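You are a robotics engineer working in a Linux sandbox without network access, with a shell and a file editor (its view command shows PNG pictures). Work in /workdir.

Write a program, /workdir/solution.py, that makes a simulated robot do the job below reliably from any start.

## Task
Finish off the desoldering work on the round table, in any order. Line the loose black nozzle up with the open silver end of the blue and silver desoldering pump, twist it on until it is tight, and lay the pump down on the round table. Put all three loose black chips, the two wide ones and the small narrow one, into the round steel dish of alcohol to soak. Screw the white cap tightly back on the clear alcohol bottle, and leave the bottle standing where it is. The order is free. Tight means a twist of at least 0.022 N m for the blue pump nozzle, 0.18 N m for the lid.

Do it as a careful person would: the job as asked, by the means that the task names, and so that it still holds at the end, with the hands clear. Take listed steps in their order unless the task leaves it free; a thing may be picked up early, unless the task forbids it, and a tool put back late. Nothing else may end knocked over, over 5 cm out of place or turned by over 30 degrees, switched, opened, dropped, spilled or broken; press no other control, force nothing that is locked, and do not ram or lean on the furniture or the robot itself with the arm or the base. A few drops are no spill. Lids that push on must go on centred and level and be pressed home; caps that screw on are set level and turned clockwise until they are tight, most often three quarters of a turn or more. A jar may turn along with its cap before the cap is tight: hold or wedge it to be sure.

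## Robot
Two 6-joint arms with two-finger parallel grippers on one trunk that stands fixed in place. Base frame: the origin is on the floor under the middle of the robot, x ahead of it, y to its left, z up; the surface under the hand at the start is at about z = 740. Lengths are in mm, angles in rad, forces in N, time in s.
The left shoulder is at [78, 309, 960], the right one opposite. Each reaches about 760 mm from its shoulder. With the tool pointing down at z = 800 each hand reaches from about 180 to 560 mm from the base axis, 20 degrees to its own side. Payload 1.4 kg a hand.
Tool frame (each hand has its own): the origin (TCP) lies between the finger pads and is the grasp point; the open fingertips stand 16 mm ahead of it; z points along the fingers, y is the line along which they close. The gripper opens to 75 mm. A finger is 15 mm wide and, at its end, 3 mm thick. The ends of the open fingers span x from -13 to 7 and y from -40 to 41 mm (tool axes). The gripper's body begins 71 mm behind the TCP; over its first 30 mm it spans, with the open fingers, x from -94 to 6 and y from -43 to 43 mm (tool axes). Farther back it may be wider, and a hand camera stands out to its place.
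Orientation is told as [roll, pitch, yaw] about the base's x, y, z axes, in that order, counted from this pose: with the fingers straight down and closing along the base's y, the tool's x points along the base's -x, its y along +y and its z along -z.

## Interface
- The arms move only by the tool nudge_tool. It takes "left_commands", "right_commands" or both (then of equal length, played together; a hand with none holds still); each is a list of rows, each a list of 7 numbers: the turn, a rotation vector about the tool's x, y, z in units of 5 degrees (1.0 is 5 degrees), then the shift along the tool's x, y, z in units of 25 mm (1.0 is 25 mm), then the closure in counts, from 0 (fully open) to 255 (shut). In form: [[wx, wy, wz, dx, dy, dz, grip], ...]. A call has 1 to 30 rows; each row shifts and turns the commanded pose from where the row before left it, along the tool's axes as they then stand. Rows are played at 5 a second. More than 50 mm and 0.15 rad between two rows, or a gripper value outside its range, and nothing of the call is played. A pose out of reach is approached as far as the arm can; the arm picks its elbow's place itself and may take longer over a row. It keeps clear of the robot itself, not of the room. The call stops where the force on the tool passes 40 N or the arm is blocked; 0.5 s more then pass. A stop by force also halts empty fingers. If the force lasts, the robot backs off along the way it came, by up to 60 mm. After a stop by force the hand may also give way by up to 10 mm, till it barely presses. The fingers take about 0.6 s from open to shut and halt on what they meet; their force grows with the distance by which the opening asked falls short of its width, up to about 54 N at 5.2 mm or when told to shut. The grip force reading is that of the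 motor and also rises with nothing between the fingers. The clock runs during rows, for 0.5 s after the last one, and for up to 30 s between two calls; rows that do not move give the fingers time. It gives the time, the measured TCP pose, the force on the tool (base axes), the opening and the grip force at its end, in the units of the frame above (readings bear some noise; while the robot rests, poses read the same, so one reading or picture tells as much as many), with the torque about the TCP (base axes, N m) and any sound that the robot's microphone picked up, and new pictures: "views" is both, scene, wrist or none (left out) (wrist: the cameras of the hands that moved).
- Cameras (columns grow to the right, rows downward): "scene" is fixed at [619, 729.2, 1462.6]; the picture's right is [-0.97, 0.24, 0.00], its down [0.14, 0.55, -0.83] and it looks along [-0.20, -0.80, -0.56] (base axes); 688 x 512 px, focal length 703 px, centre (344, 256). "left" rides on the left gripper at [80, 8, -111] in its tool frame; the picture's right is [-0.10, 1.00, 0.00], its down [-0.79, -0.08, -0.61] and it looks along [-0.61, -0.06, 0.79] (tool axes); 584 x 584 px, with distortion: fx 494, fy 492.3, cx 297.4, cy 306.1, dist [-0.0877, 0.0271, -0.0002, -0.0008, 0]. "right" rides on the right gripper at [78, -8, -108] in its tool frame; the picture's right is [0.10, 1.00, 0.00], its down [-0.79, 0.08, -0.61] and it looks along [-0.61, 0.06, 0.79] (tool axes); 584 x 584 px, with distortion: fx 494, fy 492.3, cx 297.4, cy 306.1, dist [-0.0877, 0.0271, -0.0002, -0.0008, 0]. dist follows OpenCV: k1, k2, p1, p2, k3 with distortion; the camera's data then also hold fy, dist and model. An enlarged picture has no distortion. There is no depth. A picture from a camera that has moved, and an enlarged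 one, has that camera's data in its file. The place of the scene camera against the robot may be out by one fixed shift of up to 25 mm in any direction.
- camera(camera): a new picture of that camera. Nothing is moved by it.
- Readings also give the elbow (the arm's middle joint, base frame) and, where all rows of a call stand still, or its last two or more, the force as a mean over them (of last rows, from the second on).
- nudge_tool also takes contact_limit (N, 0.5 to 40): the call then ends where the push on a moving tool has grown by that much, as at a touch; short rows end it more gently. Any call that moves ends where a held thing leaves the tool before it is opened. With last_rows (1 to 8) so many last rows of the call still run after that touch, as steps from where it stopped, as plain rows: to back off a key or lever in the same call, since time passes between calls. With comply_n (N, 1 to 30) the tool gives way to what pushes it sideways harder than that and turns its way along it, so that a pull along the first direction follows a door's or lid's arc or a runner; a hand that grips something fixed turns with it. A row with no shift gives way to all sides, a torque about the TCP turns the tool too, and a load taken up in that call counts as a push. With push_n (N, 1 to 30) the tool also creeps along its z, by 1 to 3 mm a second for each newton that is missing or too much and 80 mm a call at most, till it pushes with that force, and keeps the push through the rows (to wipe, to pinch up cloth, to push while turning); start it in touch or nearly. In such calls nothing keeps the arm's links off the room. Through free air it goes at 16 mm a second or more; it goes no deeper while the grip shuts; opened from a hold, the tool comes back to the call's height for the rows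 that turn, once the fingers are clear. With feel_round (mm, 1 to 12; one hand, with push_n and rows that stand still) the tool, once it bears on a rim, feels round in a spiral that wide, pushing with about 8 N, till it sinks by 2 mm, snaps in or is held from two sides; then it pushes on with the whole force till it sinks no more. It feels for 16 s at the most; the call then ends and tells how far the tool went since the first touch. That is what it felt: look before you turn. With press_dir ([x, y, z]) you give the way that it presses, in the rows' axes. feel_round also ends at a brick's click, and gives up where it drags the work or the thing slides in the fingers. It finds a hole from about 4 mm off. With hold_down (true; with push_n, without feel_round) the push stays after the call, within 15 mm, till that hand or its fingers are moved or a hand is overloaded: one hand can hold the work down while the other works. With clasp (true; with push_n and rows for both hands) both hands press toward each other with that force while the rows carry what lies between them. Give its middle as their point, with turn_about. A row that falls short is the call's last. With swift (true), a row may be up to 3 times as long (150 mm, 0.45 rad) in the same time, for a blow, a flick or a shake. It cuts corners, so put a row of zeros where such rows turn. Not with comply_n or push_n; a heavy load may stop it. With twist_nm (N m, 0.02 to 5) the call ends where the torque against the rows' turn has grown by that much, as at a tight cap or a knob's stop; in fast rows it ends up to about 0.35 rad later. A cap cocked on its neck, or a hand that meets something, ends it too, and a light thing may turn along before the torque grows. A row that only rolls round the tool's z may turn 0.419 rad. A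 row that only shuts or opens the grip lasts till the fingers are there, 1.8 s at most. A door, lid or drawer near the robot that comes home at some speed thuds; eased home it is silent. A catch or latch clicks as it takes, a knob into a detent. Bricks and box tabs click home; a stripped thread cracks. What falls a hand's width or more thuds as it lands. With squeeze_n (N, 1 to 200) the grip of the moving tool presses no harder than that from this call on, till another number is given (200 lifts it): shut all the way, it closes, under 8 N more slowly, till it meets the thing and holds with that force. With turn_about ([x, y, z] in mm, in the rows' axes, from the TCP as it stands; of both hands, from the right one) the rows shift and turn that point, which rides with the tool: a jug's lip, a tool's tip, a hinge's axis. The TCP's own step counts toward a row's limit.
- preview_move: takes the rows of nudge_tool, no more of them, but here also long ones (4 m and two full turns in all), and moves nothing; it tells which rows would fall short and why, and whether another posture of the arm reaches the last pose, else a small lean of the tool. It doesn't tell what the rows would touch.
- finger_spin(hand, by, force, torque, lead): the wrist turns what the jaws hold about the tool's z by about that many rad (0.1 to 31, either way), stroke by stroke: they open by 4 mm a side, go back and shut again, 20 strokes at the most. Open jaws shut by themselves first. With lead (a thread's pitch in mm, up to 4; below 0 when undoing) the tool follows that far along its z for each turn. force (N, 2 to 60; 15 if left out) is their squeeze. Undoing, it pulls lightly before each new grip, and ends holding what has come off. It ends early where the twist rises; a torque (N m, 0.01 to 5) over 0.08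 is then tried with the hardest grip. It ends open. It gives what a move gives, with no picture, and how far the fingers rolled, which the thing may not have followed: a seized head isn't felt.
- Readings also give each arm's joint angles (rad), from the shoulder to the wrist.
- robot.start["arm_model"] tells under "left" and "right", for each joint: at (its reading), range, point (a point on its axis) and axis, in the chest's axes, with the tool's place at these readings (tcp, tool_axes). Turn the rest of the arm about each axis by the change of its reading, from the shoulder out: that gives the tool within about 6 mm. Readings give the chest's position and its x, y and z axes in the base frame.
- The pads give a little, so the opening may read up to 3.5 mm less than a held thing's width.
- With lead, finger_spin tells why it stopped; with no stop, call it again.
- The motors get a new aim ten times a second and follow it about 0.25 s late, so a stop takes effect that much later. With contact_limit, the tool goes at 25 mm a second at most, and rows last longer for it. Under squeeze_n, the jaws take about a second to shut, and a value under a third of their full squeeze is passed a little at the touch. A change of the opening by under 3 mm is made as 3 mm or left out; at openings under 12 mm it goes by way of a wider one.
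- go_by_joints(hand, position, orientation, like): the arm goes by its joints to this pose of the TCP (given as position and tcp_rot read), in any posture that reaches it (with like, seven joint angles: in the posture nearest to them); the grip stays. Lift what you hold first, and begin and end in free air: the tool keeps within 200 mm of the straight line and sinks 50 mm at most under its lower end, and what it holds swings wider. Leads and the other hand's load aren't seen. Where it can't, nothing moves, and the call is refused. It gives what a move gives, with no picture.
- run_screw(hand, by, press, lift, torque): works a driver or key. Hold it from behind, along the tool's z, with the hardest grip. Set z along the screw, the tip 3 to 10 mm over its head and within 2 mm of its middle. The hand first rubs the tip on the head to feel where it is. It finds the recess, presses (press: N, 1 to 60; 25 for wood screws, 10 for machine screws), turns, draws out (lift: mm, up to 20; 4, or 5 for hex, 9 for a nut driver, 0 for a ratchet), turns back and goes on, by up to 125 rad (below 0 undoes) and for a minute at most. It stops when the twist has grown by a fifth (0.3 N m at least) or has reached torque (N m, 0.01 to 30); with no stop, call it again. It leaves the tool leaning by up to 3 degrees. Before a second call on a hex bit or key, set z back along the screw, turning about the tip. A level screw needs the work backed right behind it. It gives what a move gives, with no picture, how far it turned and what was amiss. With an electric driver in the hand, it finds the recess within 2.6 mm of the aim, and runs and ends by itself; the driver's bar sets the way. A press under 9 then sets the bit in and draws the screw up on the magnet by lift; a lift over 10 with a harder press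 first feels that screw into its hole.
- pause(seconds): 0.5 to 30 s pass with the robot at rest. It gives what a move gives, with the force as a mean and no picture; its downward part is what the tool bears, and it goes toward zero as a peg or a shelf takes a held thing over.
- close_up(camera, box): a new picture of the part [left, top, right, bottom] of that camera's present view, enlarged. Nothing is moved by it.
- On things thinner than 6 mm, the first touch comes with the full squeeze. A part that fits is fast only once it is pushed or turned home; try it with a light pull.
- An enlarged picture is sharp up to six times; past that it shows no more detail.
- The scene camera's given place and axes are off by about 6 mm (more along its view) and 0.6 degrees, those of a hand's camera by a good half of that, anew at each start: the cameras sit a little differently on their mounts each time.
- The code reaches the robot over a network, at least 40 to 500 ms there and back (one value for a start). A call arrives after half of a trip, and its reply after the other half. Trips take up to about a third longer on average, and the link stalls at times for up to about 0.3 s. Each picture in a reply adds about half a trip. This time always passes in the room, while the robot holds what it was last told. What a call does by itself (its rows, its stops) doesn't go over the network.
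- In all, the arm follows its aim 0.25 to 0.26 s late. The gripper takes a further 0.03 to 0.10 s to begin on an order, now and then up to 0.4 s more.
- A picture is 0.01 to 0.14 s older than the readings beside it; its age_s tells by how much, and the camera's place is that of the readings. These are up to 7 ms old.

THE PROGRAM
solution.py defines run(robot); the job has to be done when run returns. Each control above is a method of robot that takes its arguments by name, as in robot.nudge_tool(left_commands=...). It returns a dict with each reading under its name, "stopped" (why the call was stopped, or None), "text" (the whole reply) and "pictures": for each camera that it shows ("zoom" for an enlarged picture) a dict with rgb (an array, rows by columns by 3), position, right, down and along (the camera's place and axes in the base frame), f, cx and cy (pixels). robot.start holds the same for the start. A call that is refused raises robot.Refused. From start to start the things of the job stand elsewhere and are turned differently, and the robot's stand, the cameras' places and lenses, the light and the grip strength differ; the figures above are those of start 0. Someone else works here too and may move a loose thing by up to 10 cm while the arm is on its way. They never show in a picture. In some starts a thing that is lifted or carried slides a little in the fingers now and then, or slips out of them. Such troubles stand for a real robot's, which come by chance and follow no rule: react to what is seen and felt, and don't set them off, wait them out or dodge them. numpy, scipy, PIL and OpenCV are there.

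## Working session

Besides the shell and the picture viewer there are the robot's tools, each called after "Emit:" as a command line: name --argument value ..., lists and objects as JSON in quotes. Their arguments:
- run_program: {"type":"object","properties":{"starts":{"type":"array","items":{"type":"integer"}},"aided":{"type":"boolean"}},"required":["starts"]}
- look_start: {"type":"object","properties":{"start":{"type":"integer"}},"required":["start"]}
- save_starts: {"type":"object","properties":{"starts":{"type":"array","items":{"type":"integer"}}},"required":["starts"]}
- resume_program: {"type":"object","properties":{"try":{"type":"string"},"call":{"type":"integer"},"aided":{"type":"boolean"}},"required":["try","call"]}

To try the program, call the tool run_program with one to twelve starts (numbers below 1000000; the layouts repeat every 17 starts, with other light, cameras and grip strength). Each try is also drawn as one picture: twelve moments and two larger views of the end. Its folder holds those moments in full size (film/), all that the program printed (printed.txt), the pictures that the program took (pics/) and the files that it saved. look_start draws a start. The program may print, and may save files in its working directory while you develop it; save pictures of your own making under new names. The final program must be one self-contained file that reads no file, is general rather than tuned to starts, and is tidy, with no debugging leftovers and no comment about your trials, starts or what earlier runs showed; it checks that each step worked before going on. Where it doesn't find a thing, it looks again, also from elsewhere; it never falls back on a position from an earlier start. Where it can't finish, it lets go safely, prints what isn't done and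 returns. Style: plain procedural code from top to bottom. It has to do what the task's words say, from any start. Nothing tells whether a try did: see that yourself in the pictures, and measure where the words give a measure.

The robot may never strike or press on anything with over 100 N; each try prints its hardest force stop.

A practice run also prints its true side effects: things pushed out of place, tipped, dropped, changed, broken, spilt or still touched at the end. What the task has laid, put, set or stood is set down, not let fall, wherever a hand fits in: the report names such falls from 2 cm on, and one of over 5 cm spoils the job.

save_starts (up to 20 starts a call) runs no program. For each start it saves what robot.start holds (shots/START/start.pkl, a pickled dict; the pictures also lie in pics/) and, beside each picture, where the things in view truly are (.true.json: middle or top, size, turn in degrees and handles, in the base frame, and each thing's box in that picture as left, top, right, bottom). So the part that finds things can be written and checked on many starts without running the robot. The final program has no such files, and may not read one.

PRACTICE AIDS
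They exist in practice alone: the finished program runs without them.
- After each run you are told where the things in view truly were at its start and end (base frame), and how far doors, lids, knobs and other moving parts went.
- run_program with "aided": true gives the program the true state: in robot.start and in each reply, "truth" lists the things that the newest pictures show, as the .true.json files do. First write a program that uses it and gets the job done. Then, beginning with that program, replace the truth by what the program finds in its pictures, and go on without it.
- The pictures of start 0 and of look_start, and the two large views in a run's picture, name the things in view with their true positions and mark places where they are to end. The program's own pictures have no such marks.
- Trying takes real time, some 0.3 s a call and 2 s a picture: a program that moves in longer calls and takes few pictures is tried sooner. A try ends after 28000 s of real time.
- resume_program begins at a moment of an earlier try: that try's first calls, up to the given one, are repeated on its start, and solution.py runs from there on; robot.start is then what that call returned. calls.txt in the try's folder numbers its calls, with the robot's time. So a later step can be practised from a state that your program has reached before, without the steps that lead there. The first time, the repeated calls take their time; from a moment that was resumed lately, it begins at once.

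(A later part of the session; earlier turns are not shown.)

```bash
cd /workdir/dev/p; cat e_cloth.py f_survey.py
```

```text
# ---------------------------------------------------------------- the hand's true pose, from the tablecloth

MAP_PITCH = 0.6
MAP_SIZE = 1200
PATCH = 18


def weave(rgb):
    """The cloth's fine mottle at unit contrast in a picture of the table's plane, and where it shows."""
    colour = rgb.astype(np.float32)
    grey = np.log(colour.mean(2) + 5)
    smooth = blur(colour, 1.7)
    plain = np.abs(blur(grey, 1.5) - blur(grey, 4.2)) < 0.06
    cloth = plain & (smooth.mean(2) > 45) & (smooth[..., 0] > smooth[..., 2])
    cloth = cv2.erode(cloth.astype(np.uint8), np.ones((5, 5))).astype(np.float32)

    def local_mean(image, sigma):
        return blur(image * cloth, sigma) / (blur(cloth, sigma) + 1e-4)

    fine = (local_mean(grey, 0.85) - local_mean(grey, 4.2)) * cloth
    return fine / np.sqrt(local_mean(fine * fine, 6.5) + 1e-6) * cloth, cloth


def build_map(views):
    """Lay the weave of the views together; later views replace earlier ones."""
    corner = state["table"][:2] - MAP_SIZE * MAP_PITCH / 2
    grid = level_grid(corner, (MAP_SIZE, MAP_SIZE), MAP_PITCH)
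    pattern, known = np.zeros((2, MAP_SIZE, MAP_SIZE), np.float32)
    for view in views:
        fine, cloth = weave(sample(view, grid))
        pattern, known = np.where(cloth > 0, fine, pattern), np.maximum(known, cloth)
    state["map"] = dict(grid=grid, pattern=pattern, known=known)


def match_patches(view, search, most):
    """Points of the table as the view places them, and where the map has the same weave."""
    grid, pattern, known = (state["map"][key] for key in ("grid", "pattern", "known"))
    shown = np.argwhere((sample(view, grid[::8, ::8]).max(2) > 45) & (known[::8, ::8] > 0)) * 8
    if len(shown) < 40:
        return np.zeros((0, 3)), np.zeros((0, 3))
    border = PATCH + search
    low, high = np.maximum(shown.min(0), search), np.minimum(shown.max(0), MAP_SIZE - search)
    fine, cloth = weave(sample(view, grid[low[0]:high[0], low[1]:high[1]]))
    cover = cv2.blur(cloth, (2 * PATCH, 2 * PATCH))[PATCH:-PATCH:16, PATCH:-PATCH:16]
    places = np.argwhere(cover > 0.75) * 16 + PATCH
    seen, mapped = [], []
    for i, j in places[np.unique(np.linspace(0, len(places) - 1, min(most, len(places))).astype(int))]:
        a, b = low + (i, j)
        score = cv2.matchTemplate(pattern[a - border:a + border, b - border:b + border],
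                                  fine[i - PATCH:i + PATCH, j - PATCH:j + PATCH], cv2.TM_CCORR)
        k, m = np.unravel_index(score.argmax(), score.shape)
        if score[k, m] > 0.25 * (2 * PATCH) ** 2 and 0 < min(k, m) and max(k, m) < 2 * search:
            shift = [k + peak_offset(*score[k - 1:k + 2, m]) - search, m + peak_offset(*score[k, m - 1:m + 2]) - search, 0]
            seen.append(grid[a, b])
            mapped.append(grid[a, b] + MAP_PITCH * np.array(shift))
    return np.array(seen, float).reshape(-1, 3), np.array(mapped, float).reshape(-1, 3)


def peak_offset(before, peak, after):
    return 0.5 * (after - before) / max(2 * peak - after - before, 1e-9)


def fit_camera(view, points, pixels):
    """The view with its camera placed so that the points fall on the pixels, and what is left over."""
    fit = least_squares(lambda x: np.r_[(project(displaced(view, x), points) - pixels).ravel(), x * 0.02],
                        np.zeros(6), loss="soft_l1", f_scale=0.3)
    return displaced(view, fit.x), fit.fun[:-6]


def register(view, rough=False):
    """The view with its camera placed by the weave, or None if too little of that is matched."""
    stages = [(100, 2.5, 90), (12, 1.5, 150), (3, 1.0, 250)] if rough else [(20, 1.2, 100), (3, 0.5, 250)]
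    for search, tolerance, most in stages:
        seen, mapped = match_patches(view, search, most)
        if len(seen) < 15:
            return None
        agree = cv2.findHomography(seen[:, :2], mapped[:, :2], cv2.RANSAC, tolerance, maxIters=5000)[1].ravel() > 0
        if agree.sum() < 12:
            return None
        points, pixels = mapped[agree], project(view, seen[agree])
        view = fit_camera(view, points, pixels)[0]
    return dict(view, points=points, pixels=pixels) if len(points) >= 25 else None


def look(hand):
    """Take a hand picture and correct the hand's pose by it."""
    arm = arms[hand]
    view = hand_view(hand)
    placed = register(view)
    if placed is None or np.linalg.eigvalsh(np.cov(placed["points"][:, :2].T))[0] < 12 ** 2:
        return view
    position, rotation = tool_pose(hand)
    seen_rotation = placed["R"] @ arm["eye_axes"].T
    seen_position = placed["C"] - seen_rotation @ arm["eye"]
    arm["fix"] = (arm["fix"][0] + seen_position - position,
                  rotvec_of(seen_rotation @ rotation.T @ turn(arm["fix"][1])))
    return placed


# ---------------------------------------------------------------- survey and calibration

def find_table(view):
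    """The middle of the round table, from the largest even patch of cloth that a scene picture shows."""
    corner, pitch = np.array([0.0, -600.0]), 3.0
    colour = blur(sample(view, level_grid(corner, (400, 400), pitch)).astype(np.float32), 1) + 1
    warmth = np.log(colour[..., 0] / colour[..., 2])
    light = colour.mean(2) > 0.6 * np.percentile(colour.mean(2), 93)
    cloth = cv2.morphologyEx((light & (warmth < 0.5)).astype(np.uint8), cv2.MORPH_CLOSE, np.ones((9, 9)))
    inside = cv2.circle(np.zeros((241, 241), np.float32), (120, 120), 100, 1, -1)
    outside = cv2.circle(np.zeros((241, 241), np.float32), (120, 120), 112, 1, 16)
    score = cv2.filter2D(cloth.astype(np.float32), -1, inside - outside, borderType=cv2.BORDER_CONSTANT)
    return at_height(corner + pitch * np.array(np.unravel_index(score.argmax(), score.shape)), 0)


def viewing_posture(hand, point, roll, height, lean=0.0, bank=0.0):
    """Joint readings from which the hand's camera has a point of the table in the clear part of its picture."""
    yaw = bearing(hand, point) + roll
    for extra in np.arange(0.0, 0.9, 0.1):
        for ahead in (0.4, 0.55):
            rotation = attitude(yaw, lean + extra) @ turn([bank, 0, 0])
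            sight = rotation @ [-np.sin(ahead), 0, np.cos(ahead)]
            eye = point + sight * height / sight[2]
            position = eye - rotation @ arms[hand]["eye"]
            q = posture(hand, position, rotation)
            if q is not None and position[2] >= CLEAR_Z - 15:
                return q
    return None


def survey_views(hand):
    """Pictures of the hand's side of the table from well differing postures."""
    side = 1.0 if hand == "left" else -1.0
    stations = [(-50, 200, 0.0, 320, -0.2, 0.0), (-140, 150, -1.3, 320, 0.0, 0.0), (-170, 60, 0.0, 380, -0.1, 0.2),
                (-170, 70, 1.1, 310, 0.0, 0.0), (-50, 60, 0.0, 320, 0.25, -0.2)]
    views = []
    for dx, dy, roll, height, lean, bank in stations:
        q = viewing_posture(hand, state["table"] + [dx, side * dy, 0], side * roll, height, lean, side * bank)
        if q is not None:
            go(hand, q)
            views.append(hand_view(hand))
    return views


FINGERTIP = np.array([5.0, 1.6, 15.0])    # the point that find_fingertips sees; y is counted from the pad


def find_fingertips(hand, views):
    """Pixels of the two open fingertips, which stay dark while the background changes."""
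    grey = np.max([view["rgb"].mean(2) for view in views], 0).astype(np.float32)
    view = dict(views[0], C=arms[hand]["eye"], R=arms[hand]["eye_axes"])
    tips = []
    for side in (-1, 1):
        u, v = project(view, fingertip(side, 75.0)).astype(int)
        window = cv2.resize(grey[v - 45:v + 45, u - 45:u + 45], None, fx=4, fy=4, interpolation=cv2.INTER_CUBIC)
        dark = window < (np.percentile(window, 2) + np.percentile(window, 70)) / 2
        _, labels = cv2.connectedComponents(dark.astype(np.uint8))
        rows, columns = np.nonzero(labels == np.bincount(labels[-1][dark[-1]]).argmax())
        end = rows < rows.min() + 24
        tips.append([(columns[end].mean() - 1.5) / 4 + u - 45, (rows[end].mean() - 1.5) / 4 + v - 45])
    return np.array(tips)


def fingertip(side, width):
    return np.array([FINGERTIP[0], side * (width / 2 + FINGERTIP[1]), FINGERTIP[2]])


def calibrate_eye(hand, views):
    """Find where the camera sits on its hand from where it sees the fingertips."""
    arm = arms[hand]
    tips = np.array([fingertip(side, opening(hand)) for side in (-1, 1)])
    pixels = find_fingertips(hand, views)
    view = dict(views[0], C=arm["eye"], R=arm["eye_axes"])
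    fit = least_squares(lambda x: np.r_[(project(displaced(view, x), tips) - pixels).ravel() / 0.3, x[:3] / 4, x[3:] / 1.5], np.zeros(6))
    if np.abs(fit.x).max() < 20:
        view = displaced(view, fit.x)
        arm["eye"], arm["eye_axes"] = view["C"], view["R"]


def level_scene(views):
    """Tilt the scene camera until the table is a true plane to all the hand pictures."""
    scene = state["scene"]
    scene_pixels = [project(scene, view["points"]) for view in views]

    def refit(tilt):
        tilted = displaced(scene, np.r_[0, 0, 0, tilt, 0])
        return tilted, [fit_camera(view, on_level(tilted, pixels), view["pixels"])
                        for view, pixels in zip(views, scene_pixels)]

    fit = least_squares(lambda tilt: np.concatenate([rest for _, rest in refit(tilt - 100)[1]]), np.full(2, 100.0),
                        diff_step=0.003, loss="soft_l1", f_scale=0.3, max_nfev=4)
    state["scene"], fits = refit(fit.x - 100)
    return [view for view, _ in fits]


def calibrate_arms(views):
    """Fit the joints' offsets and give, and the map's place and scale, to the placed hand pictures."""
    middle = state["table"]
    spreads = np.r_[np.radians([2.0, 2.0, 2.0, 3.0, 3.0, 3.0]), np.radians([0.01, 0.08, 0.08, 0.4, 0.4, 0.3]), 1.0, 1.0]

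    def apply(x):
        for hand, values in zip(HANDS, x[5:].reshape(2, -1) * spreads):
            arms[hand].update(offsets=values[:6], sag=SAG + values[6:12], shift=np.r_[values[12:], 2 * x[4]])
        spin = turn(0.01 * x[3] * UP)
        return lambda view: dict(view, C=middle + (1 + 0.05 * x[0]) * spin @ (view["C"] - middle) + np.r_[30 * x[1:3], 0],
                                 R=spin @ view["R"])

    def misfit(x):
        to_base = apply(x)
        errors = [x]
        for view in map(to_base, views):
            model = camera_pose(view["hand"], *true_chain(view["hand"], view["q"])[:2])
            errors += [(view["C"] - model["C"]) / 1.0, cv2.Rodrigues(view["R"] @ model["R"].T)[0].ravel() / 0.004]
        return np.concatenate(errors)

    fit = least_squares(misfit, np.zeros(5 + 2 * len(spreads)), loss="soft_l1", f_scale=2.0, max_nfev=12)
    to_base = apply(fit.x)
    state["scene"] = to_base(state["scene"])
    return [to_base(view) for view in views]


def calibrate(scene_views, hand_views):
    for hand in HANDS:
        calibrate_eye(hand, [view for view in hand_views if view["hand"] == hand])
    build_map(scene_views)
    placed = [view for view in (register(view, rough=True) for view in hand_views) if view is not None]
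    placed = calibrate_arms(level_scene(placed))
    scene_views = [dict(view, C=state["scene"]["C"], R=state["scene"]["R"]) for view in scene_views]
    build_map(scene_views)
    return scene_views, placed


def survey(robot):
    """Look the table over with all three cameras and calibrate them and the arms against it."""
    state.update(robot=robot, readings=dict(robot.start), scene=make_view(robot.start["pictures"]["scene"]), things=[])
    for hand in HANDS:
        load_arm(hand, robot.start)
    for hand in HANDS:
        park(hand)
    whole = scene_view()
    state["table"] = find_table(whole)
    scene_views = [whole] + [scene_close_up(state["table"] + [-110, dy, 0], 210) for dy in (-130, 130)]
    hand_views = []
    for hand in HANDS:
        hand_views += survey_views(hand)
        park(hand)
    scene_views, hand_views = calibrate(scene_views, hand_views)
    views = [prepare(view) for view in scene_views[1:] + hand_views]
    state["table"] = find_rings(views, [(0, TABLE_RADIUS)], state["table"], 45, 2.0)[0]
    return views
```

```bash
cd /workdir/dev/p; cat g_find.py h_fit.py i_space.py
```

```text
# ---------------------------------------------------------------- finding things

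FINGER = np.array([[16, -6, 3], [4, -16, 4.5], [-8, -27, 6.5], [-20, -38, 12], [-31, -47, 17],
                   [-43, -68, 22], [-50, -92, 25], [-70, -92, 25]], float)    # z, back x, thickness


def finger_corners(side, width):
    return np.array([[x, side * (width / 2 + y), z] for z, back, thick in FINGER for x in (7, back) for y in (0, thick)])


def prepare(view):
    """Add the picture with the cloth's colour as white, and the part that the own gripper leaves free."""
    rows, columns = view["rgb"].shape[:2]
    free = np.zeros((rows, columns), np.uint8)
    free[3:-3, 3:-3] = 1
    if "hand" in view:
        own = dict(view, C=arms[view["hand"]]["eye"], R=arms[view["hand"]]["eye_axes"])
        body = np.array([[x, y, -58] for x in (7, -40) for y in (-70, 70)], float)
        for corners in (finger_corners(-1, view["width"]), finger_corners(1, view["width"]), body):
            hull = cv2.convexHull(project(own, corners).astype(np.int32))
            cv2.fillConvexPoly(free, hull, 0)
            cv2.polylines(free, [hull], True, 0, 7)
    grid = state["map"]["grid"][::8, ::8]
    colours = sample(view, grid)[(sample(view, grid, free) > 0) & (state["map"]["known"][::8, ::8] > 0)]
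    colours = colours if len(colours) > 30 else view["rgb"].reshape(-1, 3)
    cloth = np.median(colours[colours.mean(1) >= np.percentile(colours.mean(1), 40)], 0)
    return dict(view, tone=(view["rgb"] / cloth).astype(np.float32), free=free.astype(np.float32))


def region(middle, reach, pitch, height):
    count = 2 * int(reach / pitch) + 1
    return level_grid(np.asarray(middle[:2]) - pitch * (count // 2), (count, count), pitch, height)


def correlate(image, kernel):
    return cv2.filter2D(image, -1, kernel.astype(np.float32), borderType=cv2.BORDER_CONSTANT)


def ring_score(view, grid, radius, pitch):
    """For each point of a level grid, how well edges run along a circle round it, and how much of that shows."""
    tone = np.log(blur(sample(view, grid, view["tone"]), 0.8) + 0.1)
    free = cv2.erode((sample(view, grid, view["free"]) > 0.99).astype(np.float32), np.ones((5, 5)))
    gx, gy = (cv2.Sobel(tone, -1, *order, scale=1 / 8) for order in ((0, 1), (1, 0)))
    xx, yy, xy = (gx * gx).sum(2), (gy * gy).sum(2), (gx * gy).sum(2)
    weight = free / (xx + yy + 0.035 ** 2)
    offsets = np.arange(-int(radius / pitch) - 3, int(radius / pitch) + 4) * pitch
    x, y = np.meshgrid(offsets, offsets, indexing="ij")
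    ring = np.exp(-0.5 * ((np.hypot(x, y) - radius) / (0.7 * pitch)) ** 2).astype(np.float32)
    ring /= ring.sum()
    angle = 2 * np.arctan2(y, x)
    score = correlate((xx - yy) * weight, ring * np.cos(angle)) + correlate(2 * xy * weight, ring * np.sin(angle))
    return score, correlate(free, ring)


def best_point(score, grid):
    """The grid's point with the highest score, finer than the grid, and that score."""
    i, j = np.unravel_index(score[1:-1, 1:-1].argmax(), (len(score) - 2, score.shape[1] - 2))
    i, j = i + 1, j + 1
    steps = np.clip([peak_offset(*score[i - 1:i + 2, j]), peak_offset(*score[i, j - 1:j + 2])], -1, 1)
    return at_height(grid[i, j, :2] + steps * (grid[1, 0, 0] - grid[0, 0, 0]), 0), float(score[i, j])


def find_rings(views, rings, middle, reach, pitch):
    """The place of an upright round thing with edges at rings (height, radius), and how clearly it shows."""
    margin = max(radius for _, radius in rings) + 3 * pitch
    total = shown = 0
    for height, radius in rings:
        grid = region(middle, reach + margin, pitch, height)
        for view in views:
            score, seen = ring_score(view, grid, radius, pitch)
            total, shown = total + score, shown + seen
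    score = total / (shown + 0.15 * len(rings) * np.sqrt(len(views)))
    score[np.linalg.norm(grid[..., :2] - middle[:2], axis=2) > reach] = 0
    return best_point(score, grid)


def top_view(views, grid):
    """The middle value of what the views show on a level grid; not a number where none shows it."""
    layers = np.array([np.where(sample(view, grid, view["free"])[..., None] > 0.99, sample(view, grid, view["tone"]), np.nan)
                       for view in views])
    middle = np.maximum(np.isfinite(layers).sum(0) - 1, 0) // 2
    return np.take_along_axis(np.sort(layers, 0), middle[None], 0)[0]


def features(views, grid):
    """How black, how deep blue and how unlike the cloth the top view is, and where it shows the table."""
    tone = top_view(views, grid)
    known = np.isfinite(tone[..., 0]) & (np.linalg.norm(grid[..., :2] - state["table"][:2], axis=2) < TABLE_RADIUS - 2)
    red, green, blue = np.nan_to_num(tone).transpose(2, 0, 1)
    grey = (red + green + blue) / 3
    bluish = np.clip(6 * (blue - red) / (blue + red + 0.15) - 1.2, 0, 1)
    return dict(black=np.clip((0.62 - grey) / 0.27, 0, 1) * (1 - bluish), blue=bluish * np.clip((1.05 - blue) / 0.2, 0, 1),
                other=np.clip(np.maximum((0.85 - grey) / 0.2, 12 * (green - red) - 0.3), 0, 1),
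                known=known.astype(np.float32))


def box(x0, x1, y0, y1):
    return lambda x, y: np.maximum(np.maximum(x0 - x, x - x1), np.maximum(y0 - y, y - y1))


def around(outside, near, far):
    return lambda x, y: np.maximum(near - outside(x, y), outside(x, y) - far)


def wide_body(x, y):
    return np.minimum(box(-15.5, 15.5, -5, 5)(x, y), box(-8.5, 8.5, 0, 11)(x, y))


def nozzle_body(x, y):
    return np.hypot(x, y) - 9.5


# Things as they look from above: the height of that view, their reach, and (feature, weight, part),
# where a part is a function that gives the distance outside it.
LOOKS = {
    "wide chip": (3.0, 22, [("black", 1.0, wide_body), ("black", -1.0, around(wide_body, 0.5, 5))]),
    "narrow chip": (4.0, 16, [("black", 1.0, box(-9.5, 9.5, -3.2, 3.2)),
                              ("black", -0.6, around(box(-9.5, 9.5, -3.2, 3.2), 0.5, 5)),
                              ("black", -0.4, lambda x, y: box(11, 15, -3, 3)(np.abs(x), y))]),
    "nozzle": (6.0, 17, [("black", 1.0, nozzle_body), ("black", -1.0, around(nozzle_body, 1, 6))]),
    "pump": (10.0, 86, [("blue", 0.5, box(9, 62, -10, 10)), ("blue", -0.5, around(box(9, 76, -10, 10), 0.5, 7)),
                        ("black", 0.2, box(64, 76, -8, 8)), ("other", 0.3, box(-76, 8, -10, 10)),
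                        ("other", -0.2, around(box(-76, 76, -10, 10), 1, 7))]),
}


def find_flat(views, kind, middle, reach, pitch, yaws, taken=()):
    """The place and turn of a low thing near middle, and how well it matches.

    taken lists (place, radius) of patches in which it is not to be sought.
    """
    height, extent, parts = LOOKS[kind]
    grid = region(middle, reach + extent, pitch, height)
    seen = features(views, grid)
    offsets = np.arange(-int(extent / pitch), int(extent / pitch) + 1) * pitch
    x, y = np.meshgrid(offsets, offsets, indexing="ij")
    allowed = np.linalg.norm(grid[..., :2] - middle[:2], axis=2) <= reach
    for place, radius in taken:
        allowed &= np.linalg.norm(grid[..., :2] - place[:2], axis=2) > radius
    found = []
    for yaw in yaws:
        score, shown = 0, 1
        for feature, weight, part in parts:
            inside = np.clip(0.5 - part(x * np.cos(yaw) + y * np.sin(yaw), y * np.cos(yaw) - x * np.sin(yaw)) / pitch, 0, 1)
            share = correlate(seen["known"], inside / inside.sum())
            score = score + weight * correlate(seen[feature] * seen["known"], inside / inside.sum()) / (share + 0.01)
            shown = shown + abs(weight) * (share - 1) / 2
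        found.append((*best_point(score * np.clip(shown / 0.8, 0, 1) * allowed, grid), yaw))
    place, score, yaw = max(found, key=lambda entry: entry[1])
    return dict(kind=kind, place=place, yaw=yaw, score=score)


def refine_flat(views, thing, reach=5.0, span=0.2):
    yaws = thing["yaw"] + np.linspace(-span, span, 11 if thing["kind"] != "nozzle" else 1)
    return find_flat(views, thing["kind"], thing["place"], reach, 1.0 if thing["kind"] == "pump" else 0.5, yaws)


RINGS = {"dish": [(46, 41), (46, 44)], "bottle": [(66, 26.25), (75, 26.25), (92.5, 26)], "cap": [(15.5, 13.7)]}
SIZES = {"dish": (45, 47), "bottle": (27, 138), "cap": (15, 17), "nozzle": (11, 28), "pump": (11, 24),
         "wide chip": (19, 6), "narrow chip": (10, 7), "upright pump": (45, 215)}    # radius and height
TURNS = {"pump": np.arange(60) * np.pi / 30, "wide chip": np.arange(24) * np.pi / 12,
         "narrow chip": np.arange(12) * np.pi / 12, "nozzle": [0.0]}


def footprint(thing):
    """Upright cylinders (place, radius, height) that hold a thing."""
    steps = np.linspace(-68, 68, 15) if thing["kind"] == "pump" else [0.0]
    return [(thing["place"] + step * heading(thing["yaw"]), *SIZES[thing["kind"]]) for step in steps]


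def find(views, kind, middle, reach, others=()):
    """The best match for a kind of thing within reach of a point, away from other things."""
    if kind in RINGS:
        place, score = find_rings(views, RINGS[kind], middle, reach, 1.5)
        return dict(kind=kind, place=find_rings(views, RINGS[kind], place, 3, 0.5)[0], yaw=0.0, score=score)
    taken = [(place, radius + 3) for other in others for place, radius, _ in footprint(other)]
    return refine_flat(views, find_flat(views, kind, middle, reach, 2.5 if kind == "pump" else 1.5, TURNS[kind], taken))


# ---------------------------------------------------------------- fitting round things to their edges

def outline(view, origin, axis, shape):
    """Points on the edges that a round thing shows to a view, and the edges' directions there.

    Each entry of shape is (kind, radius, place along the axis[, second place]); kind is a
    "whole" ring, its "near" or "far" part, or the two "sides" of a cylinder.
    """
    towards = view["C"] - origin
    towards = towards - axis * (towards @ axis)
    front, across = unit(towards), np.cross(axis, unit(towards))
    points, directions = [], []
    for kind, radius, *along in shape:
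        limit = np.arccos(min(radius / norm(towards), 0.9))
        if kind == "sides":
            places, angles = np.tile(np.linspace(*along, 12), 2), np.repeat([limit, -limit], 12)
        else:
            angles = {"whole": np.linspace(-np.pi, np.pi, 48, endpoint=False), "near": np.linspace(-limit, limit, 24),
                      "far": np.linspace(limit, 2 * np.pi - limit, 24)}[kind]
            places = np.full(len(angles), along[0])
        spokes = np.outer(np.cos(angles), front) + np.outer(np.sin(angles), across)
        points.append(origin + np.outer(places, axis) + radius * spokes)
        directions.append(np.tile(axis, (len(angles), 1)) if kind == "sides" else np.cross(axis, spokes))
    return np.vstack(points), np.vstack(directions)


def find_edges(view, points, directions, reach):
    """For points of an outline: the nearby edge's pixel, its normal in mm per pixel, and its weight."""
    pixels = project(view, points)
    tangents = project(view, points + 0.1 * directions) - pixels
    normals = tangents[:, ::-1] * [1, -1] / (np.linalg.norm(tangents, axis=1)[:, None] + 1e-9)
    pixel_size = norm(points.mean(0) - view["C"]) / view["K"][0, 0]
    steps = np.arange(-int(reach / pixel_size) - 3, int(reach / pixel_size) + 4)
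    profiles, free = 0, 1
    for slide in (-2, -1, 0, 1, 2):
        places = ((pixels + slide * normals[:, ::-1] * [1, -1])[:, None] + steps[:, None] * normals[:, None]).astype(np.float32)
        profiles = profiles + cv2.remap(view["tone"], places[..., 0], places[..., 1], cv2.INTER_LINEAR) / 5
        free = free * cv2.remap(view["free"], places[..., 0], places[..., 1], cv2.INTER_LINEAR)
    profiles = np.sqrt(cv2.GaussianBlur(profiles, (5, 1), 0.9))
    strength = np.linalg.norm(profiles[:, 2:] - profiles[:, :-2], axis=2) * (free[:, 1:-1] > 0.99)
    favoured = np.minimum(strength, 0.05 + 0.2 * strength) * np.exp(-0.5 * (steps[1:-1] * pixel_size / reach) ** 2)
    best = favoured[:, 1:-1].argmax(1) + 1
    before, peak, after = (strength[np.arange(len(best)), best + k] for k in (-1, 0, 1))
    offsets = steps[best + 1] + np.clip(0.5 * (after - before) / np.maximum(2 * peak - after - before, 1e-6), -1, 1)
    return pixels + offsets[:, None] * normals, normals * pixel_size, peak / (peak + 0.03)


def fit_round(views, shape, origin, axis, spread, reaches=(2.0, 1.0, 0.5)):
    """Place a round thing by its edges.  Returns its origin, its axis and the share of edges that agree.

    spread tells how far the origin (three values, mm) and the axis (rad) may be from the guess.
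    """
    axis = unit(axis)
    tilts = np.linalg.svd(axis[None])[2][1:]

    def placed(x):
        return origin + x[:3] * spread[:3], unit(axis + spread[3] * x[3:] @ tilts)

    def misfit(x):
        errors = [weights * ((project(view, outline(view, *placed(x), shape)[0]) - pixels) * normals).sum(1)
                  for view, (pixels, normals, weights) in zip(views, edges)]
        return np.concatenate([*errors, 0.3 * x])

    x = np.zeros(5)
    for reach in reaches:
        edges = [find_edges(view, *outline(view, *placed(x), shape), reach) for view in views]
        x = least_squares(misfit, x, loss="cauchy", f_scale=0.2 * reach, max_nfev=15).x
    weights = np.concatenate([edge[2] for edge in edges])
    agree = (np.abs(misfit(x)[:-5]) < 0.3 * weights) & (weights > 0.35)
    return *placed(x), float(agree.mean())


def from_tool(view):
    """A hand's view in that hand's tool frame."""
    return dict(view, C=arms[view["hand"]]["eye"], R=arms[view["hand"]]["eye_axes"])


# ---------------------------------------------------------------- keeping clear

CLUTTER_HEIGHT = 32.0              # the tools and leads that lie about stay under this
CAMERA = np.array([87.0, 0.0, -122.0])


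def hand_points(width):
    """Points all over a hand that is open by width, in its tool frame."""
    points = []
    for z in np.arange(TIP, -70, -5.0):
        back, thick = (np.interp(-z, -FINGER[:, 0], FINGER[:, k]) for k in (1, 2))
        points += [[x, side * (width / 2 + y), z]
                   for x, y, side in product(np.linspace(7, back, int((7 - back) / 12) + 2), (0, thick), (-1, 1))]
    points += product(np.linspace(7, -94, 7), np.linspace(-44, 44, 7), (-58, -100, -150, -200))
    points += [CAMERA + [27, 35, 27] * unit(way) for way in product((-1, 0, 1), repeat=3) if any(way)]
    return np.array(points + [[30, 0, -115]])


def body_points(thing):
    """Points all over a thing as it lies on the table."""
    return np.array([place + radius * heading(angle) + height * UP for place, radius, top in footprint(thing)
                     for angle in np.arange(8) * np.pi / 4 for height in (0, top)])


def obstacles(leave_out=None):
    """The things on the table as upright tubes: x, y, inner radius, outer radius, height."""
    return np.array([[*place[:2], -np.inf, radius, height] for thing in state["things"] if thing is not leave_out
                     for place, radius, height in footprint(thing)]).reshape(-1, 5)


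def room(points, tubes):
    """How far points stay from the tubes."""
    radial = np.linalg.norm(points[:, None, :2] - tubes[:, :2], axis=2)
    beside = np.maximum(radial - tubes[:, 3], tubes[:, 2] - radial)
    return np.maximum(beside, points[:, 2:] - TABLE_Z - tubes[:, 4]).min(initial=np.inf)


def edge_room(points):
    return TABLE_RADIUS - np.linalg.norm((points - state["table"])[..., :2], axis=-1)


def map_clutter(views):
    """Note where the table bears anything but the things of the job."""
    grid = region(state["table"], TABLE_RADIUS, 2.0, 8.0)
    seen = features(views, grid)
    other = cv2.morphologyEx((seen["other"] * seen["known"] > 0.8).astype(np.uint8), cv2.MORPH_OPEN, np.ones((2, 2)))
    points = grid[::2, ::2][other[::2, ::2] > 0]
    tubes = obstacles()
    apart = np.linalg.norm(points[:, None, :2] - tubes[:, :2], axis=2) > tubes[:, 3] + np.clip(0.7 * tubes[:, 4], 12, 35)
    state["clutter"] = cKDTree(points[apart.all(1) & (edge_room(points) > 18), :2])


def clutter_room(points):
    """How far the low ones of some points stay from the clutter."""
    return state["clutter"].query(points[points[:, 2] < TABLE_Z + CLUTTER_HEIGHT, :2])[0].min(initial=np.inf)


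def raised(hand, q, level):
    position, rotation = true_chain(hand, q)[:2]
    return q if position[2] >= level else solve_joints(hand, np.r_[position[:2], level], rotation, q)[0]


def go(hand, q):
    """Go up, across and down to the joint readings q, no higher than it takes to pass over everything."""
    if q is None:
        raise Trouble(f"the {hand} arm cannot reach a place it needs")
    held = arms[hand]["held"]
    points = np.vstack([hand_points(opening(hand))] + ([held["points"]] if held else []))
    tubes = np.vstack([obstacles(), [0, 0, -np.inf, np.inf, CLUTTER_HEIGHT]])
    start = read_joints(hand)
    for level in np.arange(TABLE_Z + 60, TABLE_Z + 320, 20):
        first, last = raised(hand, start, level), raised(hand, q, level)
        poses = [true_chain(hand, joints)[:2] for joints in np.linspace(first, last, 30)]
        if min(room(position + points @ rotation.T, tubes) for position, rotation in poses) > 18:
            break
    if first is not start:
        line(hand, *true_chain(hand, first)[:2])
    swing(hand, last, 0.6 if held else 1.0)
    if last is not q:
        line(hand, *true_chain(hand, q)[:2])


def travel(hand, position, rotation):
    go(hand, posture(hand, position, rotation, 0.01))


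def park(hand):
    side = 1.0 if hand == "left" else -1.0
    travel(hand, np.array([235.0, side * 400, 1010.0]), attitude(side * 0.5))
```

```bash
cd /workdir/dev/p; cat j_look.py k_pick.py l_screw.py m_cap.py
```

```text
# ---------------------------------------------------------------- keeping track of the things

# How well a thing must match: in several pictures when it is sought, and in one from close by.
FOUND = {"dish": (0.45, 0.35), "bottle": (0.33, 0.25), "cap": (0.6, 0.5), "pump": (0.54, 0.33),
         "nozzle": (0.7, 0.6), "wide chip": (0.55, 0.5), "narrow chip": (0.75, 0.65)}

# The edges of the round things, as fit_round takes them, from the middle of the foot or the mouth.
SHAPES = {
    "cap": [("far", 13.6, 15.5), ("near", 14.0, 0.0)],
    "bottle": [("near", 26.25, 66), ("near", 26.25, 75), ("sides", 26.25, 30, 85), ("near", 13.7, 116)],
    "nozzle": [("near", 9.84, 0), ("far", 9.96, 4.67), ("whole", 1.99, 26.3), ("whole", 0.9, 26.3),
               ("sides", 3.18, 13, 21), ("near", 3.2, 10.5)],
    "mouth": [("whole", 9.25, 0), ("sides", 9.5, -15, -40), ("near", 9.9, -10.35)],
}


def find_all(views):
    """Find the things that are still to be handled."""
    state["things"] = []
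    for kind in state["wanted"]:
        thing = find(views, kind, state["table"], TABLE_RADIUS + 10, state["things"])
        if thing["score"] >= FOUND[kind][0]:
            state["things"].append(thing)
    map_clutter(views)


def look_over_table():
    """Pictures of the whole table, by the scene camera and the hands that are free."""
    views = []
    for hand in HANDS:
        if not arms[hand]["held"]:
            views += [register(view) or view for view in survey_views(hand)]
            park(hand)
    views += [scene_close_up(state["table"] + [-110, dy, 0], 210) for dy in (-130, 130)]
    return [prepare(view) for view in views]


def thing_of(kind):
    for thing in state["things"]:
        if thing["kind"] == kind:
            return thing
    raise Trouble(f"the {kind} was not found")


def forget(thing):
    state["things"] = [other for other in state["things"] if other is not thing]


def zoom_on(view, point, reach):
    """An enlarged part of a hand's view that was just taken."""
    half = reach * view["K"][0, 0] / norm(point - view["C"])
    centre = np.clip(project(view, point), half, len(view["rgb"]) - half)
    zoom = prepare(dict(hand_view(view["hand"], [*(centre - half), *(centre + half)]), C=view["C"], R=view["R"]))
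    return dict(zoom, free=np.ones_like(zoom["free"]))


def sight(hand, thing):
    """Correct a thing's place by a hand's picture from close by.  False if it is not there."""
    kind, view = thing["kind"], prepare(look(hand))
    seen = find([view], kind, thing["place"], 8) if kind in RINGS else refine_flat([view], thing, 8)
    if seen["score"] < FOUND[kind][1] or norm(seen["place"] - thing["place"]) > 7:
        return False
    if kind in ("cap", "nozzle"):
        zoom = zoom_on(view, seen["place"] + 10 * UP, 28)
        seen["place"], _, agree = fit_round([zoom], SHAPES[kind], seen["place"], UP, np.array([2, 2, 0.01, 0.01]))
        if agree < 0.45:
            return False
    thing.update(seen)
    return True


def seek(hand, thing):
    """Find a thing that is not where it was: first round that place, then all over the table."""
    kind, others = thing["kind"], [other for other in state["things"] if other is not thing]
    views = []
    for roll in (-0.9, 0.0, 0.9):
        q = viewing_posture(hand, thing["place"], roll, 350)
        if q is not None:
            go(hand, q)
            views.append(prepare(look(hand)))
    seen = find(views, kind, thing["place"], 125, others) if views else dict(score=0)
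    if seen["score"] < FOUND[kind][0]:
        park(hand)
        seen = find(look_over_table(), kind, state["table"], TABLE_RADIUS + 10, others)
    if seen["score"] < FOUND[kind][0]:
        raise Trouble(f"the {kind} is not where it was and was not found elsewhere")
    thing.update(seen)


# ---------------------------------------------------------------- picking up and setting down

HOVER = 60.0
# For each kind: its width between the fingers, their gap over the table, and their squeeze in N.
GRIPS = {"cap": (27.5, 2.0, 30), "nozzle": (19.7, 2.0, 15), "pump": (19.0, 2.0, 45),
         "wide chip": (31.0, 0.8, 20), "narrow chip": (19.0, 0.8, 20)}
PUMP_GRIP = 28.0                   # the pump is held this far from its middle, clear of its button
PUMP_HALF = 76.5


def grasp_pose(thing, way):
    """The tool's pose for holding a thing on the table in a way (hand, yaw against the thing's, lean)."""
    _, yaw, lean = way
    rotation = attitude(thing["yaw"] + yaw, lean)
    point = thing["place"] - (PUMP_GRIP * heading(thing["yaw"]) if thing["kind"] == "pump" else 0)
    position = point - rotation @ [0.5 + np.clip(8 * lean, -5, 5), 0, TIP]
    position[2] = TABLE_Z + GRIPS[thing["kind"]][1] - min((rotation @ [x, 0, TIP])[2] for x in (7, -6))
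    return position, rotation


def grasp_cost(thing, way):
    """How awkward a grasp is; infinite if it is out of reach or the hand would touch something."""
    position, rotation = grasp_pose(thing, way)
    q = posture(way[0], position, rotation)
    if q is None or posture(way[0], position + HOVER * UP, rotation, 0.03) is None:
        return np.inf
    points = position + hand_points(GRIPS[thing["kind"]][0] + 16) @ rotation.T
    free = room(points, obstacles(thing))
    if free < 1:
        return np.inf
    return 2 * max(15 - free, 0) + 2 * max(8 - clutter_room(points), 0) + abs(q[5]) + 10 * max(0.9 - q[2], 0)


def best_way(thing, ways):
    """Of ways (hand, yaw, lean), which are listed with a cost of their own, the best for taking a thing."""
    cost, way = min(((cost + grasp_cost(thing, way), way) for cost, way in ways), default=(np.inf, None))
    if cost == np.inf:
        raise Trouble(f"the {thing['kind']} cannot be reached")
    return way


def any_yaw(hand, lean):
    return [(0, (hand, yaw, lean)) for yaw in np.arange(24) * np.pi / 12]


def approach(thing, way):
    """Bring the open fingers round a thing, looking on the way.  False if it is not there."""
    hand = way[0]
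    position, rotation = grasp_pose(thing, way)
    travel(hand, position + HOVER * UP, rotation)
    set_grip(hand, GRIPS[thing["kind"]][0] + 16)
    if not sight(hand, thing):
        return False
    position, rotation = grasp_pose(thing, way)
    line(hand, position + 30 * UP, rotation)
    settle(hand, position + 25 * UP, rotation, 2.0)
    line(hand, position + 6 * UP, rotation, 7)
    if not sight(hand, thing):
        return False
    settle(hand, *grasp_pose(thing, way))
    return True


def pick_up(thing, ways):
    """Take a thing off the table in the best of some ways.  Returns the hand that holds it."""
    width, _, squeeze = GRIPS[thing["kind"]]
    for _ in range(4):
        way = best_way(thing, ways)
        hand = way[0]
        other = HANDS[hand == "left"]
        if not arms[other]["held"]:
            park(other)
        if not approach(thing, way):
            seek(hand, thing)
            continue
        set_grip(hand, 0, squeeze)
        if abs(opening(hand) - width + 0.7) < 2.5:
            position, rotation = tool_pose(hand)
            thing.update(way=way, width=opening(hand), points=(body_points(thing) - position) @ rotation,
                         foot=(thing["place"] - position) @ rotation, axis=UP @ rotation)
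            forget(thing)
            arms[hand]["held"] = thing
            line(hand, position + 20 * UP, rotation, 5)
            return hand
        set_grip(hand, width + 16)
    raise Trouble(f"the {thing['kind']} could not be gripped")


def let_go(hand, width):
    arms[hand]["held"] = None
    set_grip(hand, width)


def set_down(hand):
    """Set what a hand holds down on a free part of the table, near where it was taken."""
    thing = arms[hand]["held"]
    places = []
    for dx, dy, yaw in product((0, -30, 30, -60, 60, -100, 100), (0, -30, 30, -60, 60, -100, 100), (0, -0.6, 0.6)):
        there = dict(thing, place=thing["place"] + [dx, dy, 0], yaw=thing["yaw"] + yaw)
        position, rotation = grasp_pose(there, thing["way"])
        points = position + thing["points"] @ rotation.T
        free = min(room(points, obstacles()), clutter_room(points), edge_room(points).min() - 15)
        places.append((3 * max(15 - free, 0) + np.hypot(dx, dy) / 20 + 3 * abs(yaw), there))
    places.sort(key=lambda entry: entry[0])
    there = min(places[:40], key=lambda entry: entry[0] + grasp_cost(entry[1], thing["way"]))[1]
    position, rotation = grasp_pose(there, thing["way"])
    travel(hand, position + HOVER * UP, rotation)
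    look(hand)
    line(hand, position + 8 * UP, rotation, 10)
    settle(hand, position, rotation, 1.5, 3)
    let_go(hand, thing["width"] + 16)
    state["things"].append(there)
    line(hand, position + HOVER * UP, rotation)
    return there


# ---------------------------------------------------------------- screwing things on

def stroke_range(hand, point, lean):
    """The highest and the lowest yaw between which a hand can turn with its fingertips at a point."""
    yaws = bearing(hand, point) + np.linspace(2.0, -2.0, 21)
    best = run = []
    for yaw in yaws:
        rotation = attitude(yaw, lean)
        position = point - TIP * rotation[:, 2]
        reached = all(posture(hand, position + lift * UP, rotation) is not None for lift in (0, 25))
        run = run + [yaw] if reached else []
        best = max(best, run, key=len)
    return (best[0], best[-1]) if best else (0.0, 0.0)


def aligned(thing, yaw, point, axis):
    """The tool's pose, at about a yaw, that has the foot of a thing in it at a point and along an axis."""
    rotation = attitude(yaw, thing["way"][2])
    rotation = turn(np.cross(rotation @ thing["axis"], axis)) @ rotation
    return point - rotation @ thing["foot"], rotation


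def foot_of(hand, thing):
    position, rotation = tool_pose(hand)
    return position + rotation @ thing["foot"]


def yaw_near(hand, yaw):
    """The tool's present yaw, as the angle within half a turn of a given one."""
    closing = tool_pose(hand)[1][:, 1]
    return yaw + wrap(np.arctan2(-closing[0], closing[1]) - yaw)


def measure_hold(hand, view, thing, height_spread):
    """Find how a round thing sits between the fingers."""
    zoom = from_tool(zoom_on(view, foot_of(hand, thing) + 10 * UP, 28))
    spread = np.array([3.0, 0.5, height_spread, 0.05])
    fits = [fit_round([zoom], SHAPES[thing["kind"]], thing["foot"] + [dx, 0, 0], thing["axis"], spread) for dx in (0, -3, 3)]
    foot, axis, agree = max(fits, key=lambda fit: fit[2])
    if agree < 0.45:
        raise Trouble(f"the {thing['kind']} sits askew in the {hand} hand")
    thing.update(foot=foot, axis=axis)


def twist(hand, thing, point, axis, yaw, push=None, **options):
    """Turn the tool to a yaw about an axis through a point, by one call at the most when pushing."""
    now = yaw_near(hand, yaw + (1.5 if "twist_nm" in options else -1.5))
    q = read_joints(hand)
    path = []
    for share in np.linspace(now, yaw, int(abs(yaw - now) / 0.1) + 2)[1:]:
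        q = solve_joints(hand, *aligned(thing, share, point, axis), q)[0]
        path.append(q)
    if push:
        path = [arms[hand]["aim"]] * 10 + path[:18]
        options.update(push_n=push, press_dir=[float(v) for v in -thing["axis"]])
    stopped = play(hand, path, **options)
    if stopped and "torque" not in stopped:
        raise Trouble(f"turning the {thing['kind']} was stopped: {stopped}")
    return bool(stopped)


# ---------------------------------------------------------------- the cap

RIM = 132.5                        # heights on the bottle: its rim, and the foot of the cap on the thread
SEAT = 122.0
CAP_TWIST = 0.21


def plan_capping(bottle, cap):
    """The hand, its lean and its range of yaw for screwing the cap on."""
    hands = sorted(HANDS, key=lambda hand: norm(bottle["place"] - arms[hand]["points"][0]))
    for least, lean, hand in product((2.4, 1.0), (0.19, 0.3, 0.4, 0.5), hands):
        first, last = stroke_range(hand, at_height(bottle["place"], SEAT + 5), lean)
        if first - last >= least and (cap is None or any(grasp_cost(cap, way) < np.inf for _, way in any_yaw(hand, lean))):
            return hand, lean, first, last
    raise Trouble("no hand reaches both the cap and the bottle")


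def sight_bottle(hand, bottle):
    """Correct the bottle's place by a picture from over it.  Returns that view, or None if it is not there."""
    view = prepare(look(hand))
    seen = find([view], "bottle", bottle["place"], 25)
    if seen["score"] < FOUND["bottle"][1]:
        return None
    zoom = zoom_on(view, at_height(seen["place"], 90), 45)
    bottle["place"] = fit_round([zoom], SHAPES["bottle"], seen["place"], UP, np.array([2, 2, 0.01, 0.003]))[0]
    return view


def seat_cap(hand, cap, bottle, yaw):
    """Set the cap level on the neck, so that it sinks down to the thread."""
    height_spread = 2.0
    for shift in ([0, 0], [0, 0], [1.2, 0], [-1.2, 0], [0, 1.2], [0, -1.2], [2.4, 0], [-2.4, 0]):
        travel(hand, *aligned(cap, yaw, at_height(bottle["place"], RIM + 20), UP))
        view = sight_bottle(hand, bottle)
        if view is None:
            raise Trouble("the bottle is not where it was")
        measure_hold(hand, view, cap, height_spread)
        above = at_height(bottle["place"], RIM + 4) + shift[0] * heading(yaw) + shift[1] * heading(yaw + np.pi / 2)
        line(hand, *aligned(cap, yaw, above + 2 * UP, UP), 5)
        look(hand)
        settle(hand, *aligned(cap, yaw, above, UP), 0.7, 8)
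        play(hand, [arms[hand]["aim"]] * 12, push_n=6, press_dir=[float(v) for v in -cap["axis"]])
        height = foot_of(hand, cap)[2] - TABLE_Z
        if height < (RIM + SEAT) / 2:
            return
        cap["foot"] = cap["foot"] + (RIM - height) * cap["axis"]
        height_spread = 0.3
    raise Trouble("the cap does not sink onto the bottle's neck")


def grip_cap_again(hand, cap, bottle, yaw):
    """Let go of the cap on the bottle, turn the hand back to a yaw and take hold anew."""
    let_go(hand, 48)
    twist(hand, cap, at_height(bottle["place"], SEAT + 2), UP, yaw)
    if sight_bottle(hand, bottle) is None:
        raise Trouble("the bottle is not where it was")
    cap["foot"] = cap["foot"] * [1, 0, 1]
    settle(hand, *aligned(cap, yaw, at_height(bottle["place"], SEAT), UP))
    set_grip(hand, 0, 50)
    if abs(opening(hand) - cap["width"]) > 2.5:
        raise Trouble("the cap is not on the bottle")


def screw_on_cap():
    bottle, cap = thing_of("bottle"), thing_of("cap")
    hand, lean, first, last = plan_capping(bottle, cap)
    pick_up(cap, any_yaw(hand, lean))
    seat_cap(hand, cap, bottle, first)
    set_grip(hand, 0, 50)
    arms[hand]["held"] = None
    turned = 0.0
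    while turned < 14:
        before = yaw_near(hand, (first + last) / 2)
        if before < last + 0.5:
            grip_cap_again(hand, cap, bottle, first)
            before = first
        point = np.r_[bottle["place"][:2], foot_of(hand, cap)[2]]
        tight = twist(hand, cap, point, UP, last, push=10 if turned < 1.5 else 30, twist_nm=CAP_TWIST)
        turned += before - yaw_near(hand, (first + last) / 2)
        if tight:
            break
    let_go(hand, 48)
    line(hand, tool_pose(hand)[0] + 40 * UP)
    if not tight:
        raise Trouble("the cap did not get tight")
    state["wanted"].remove("cap")
```

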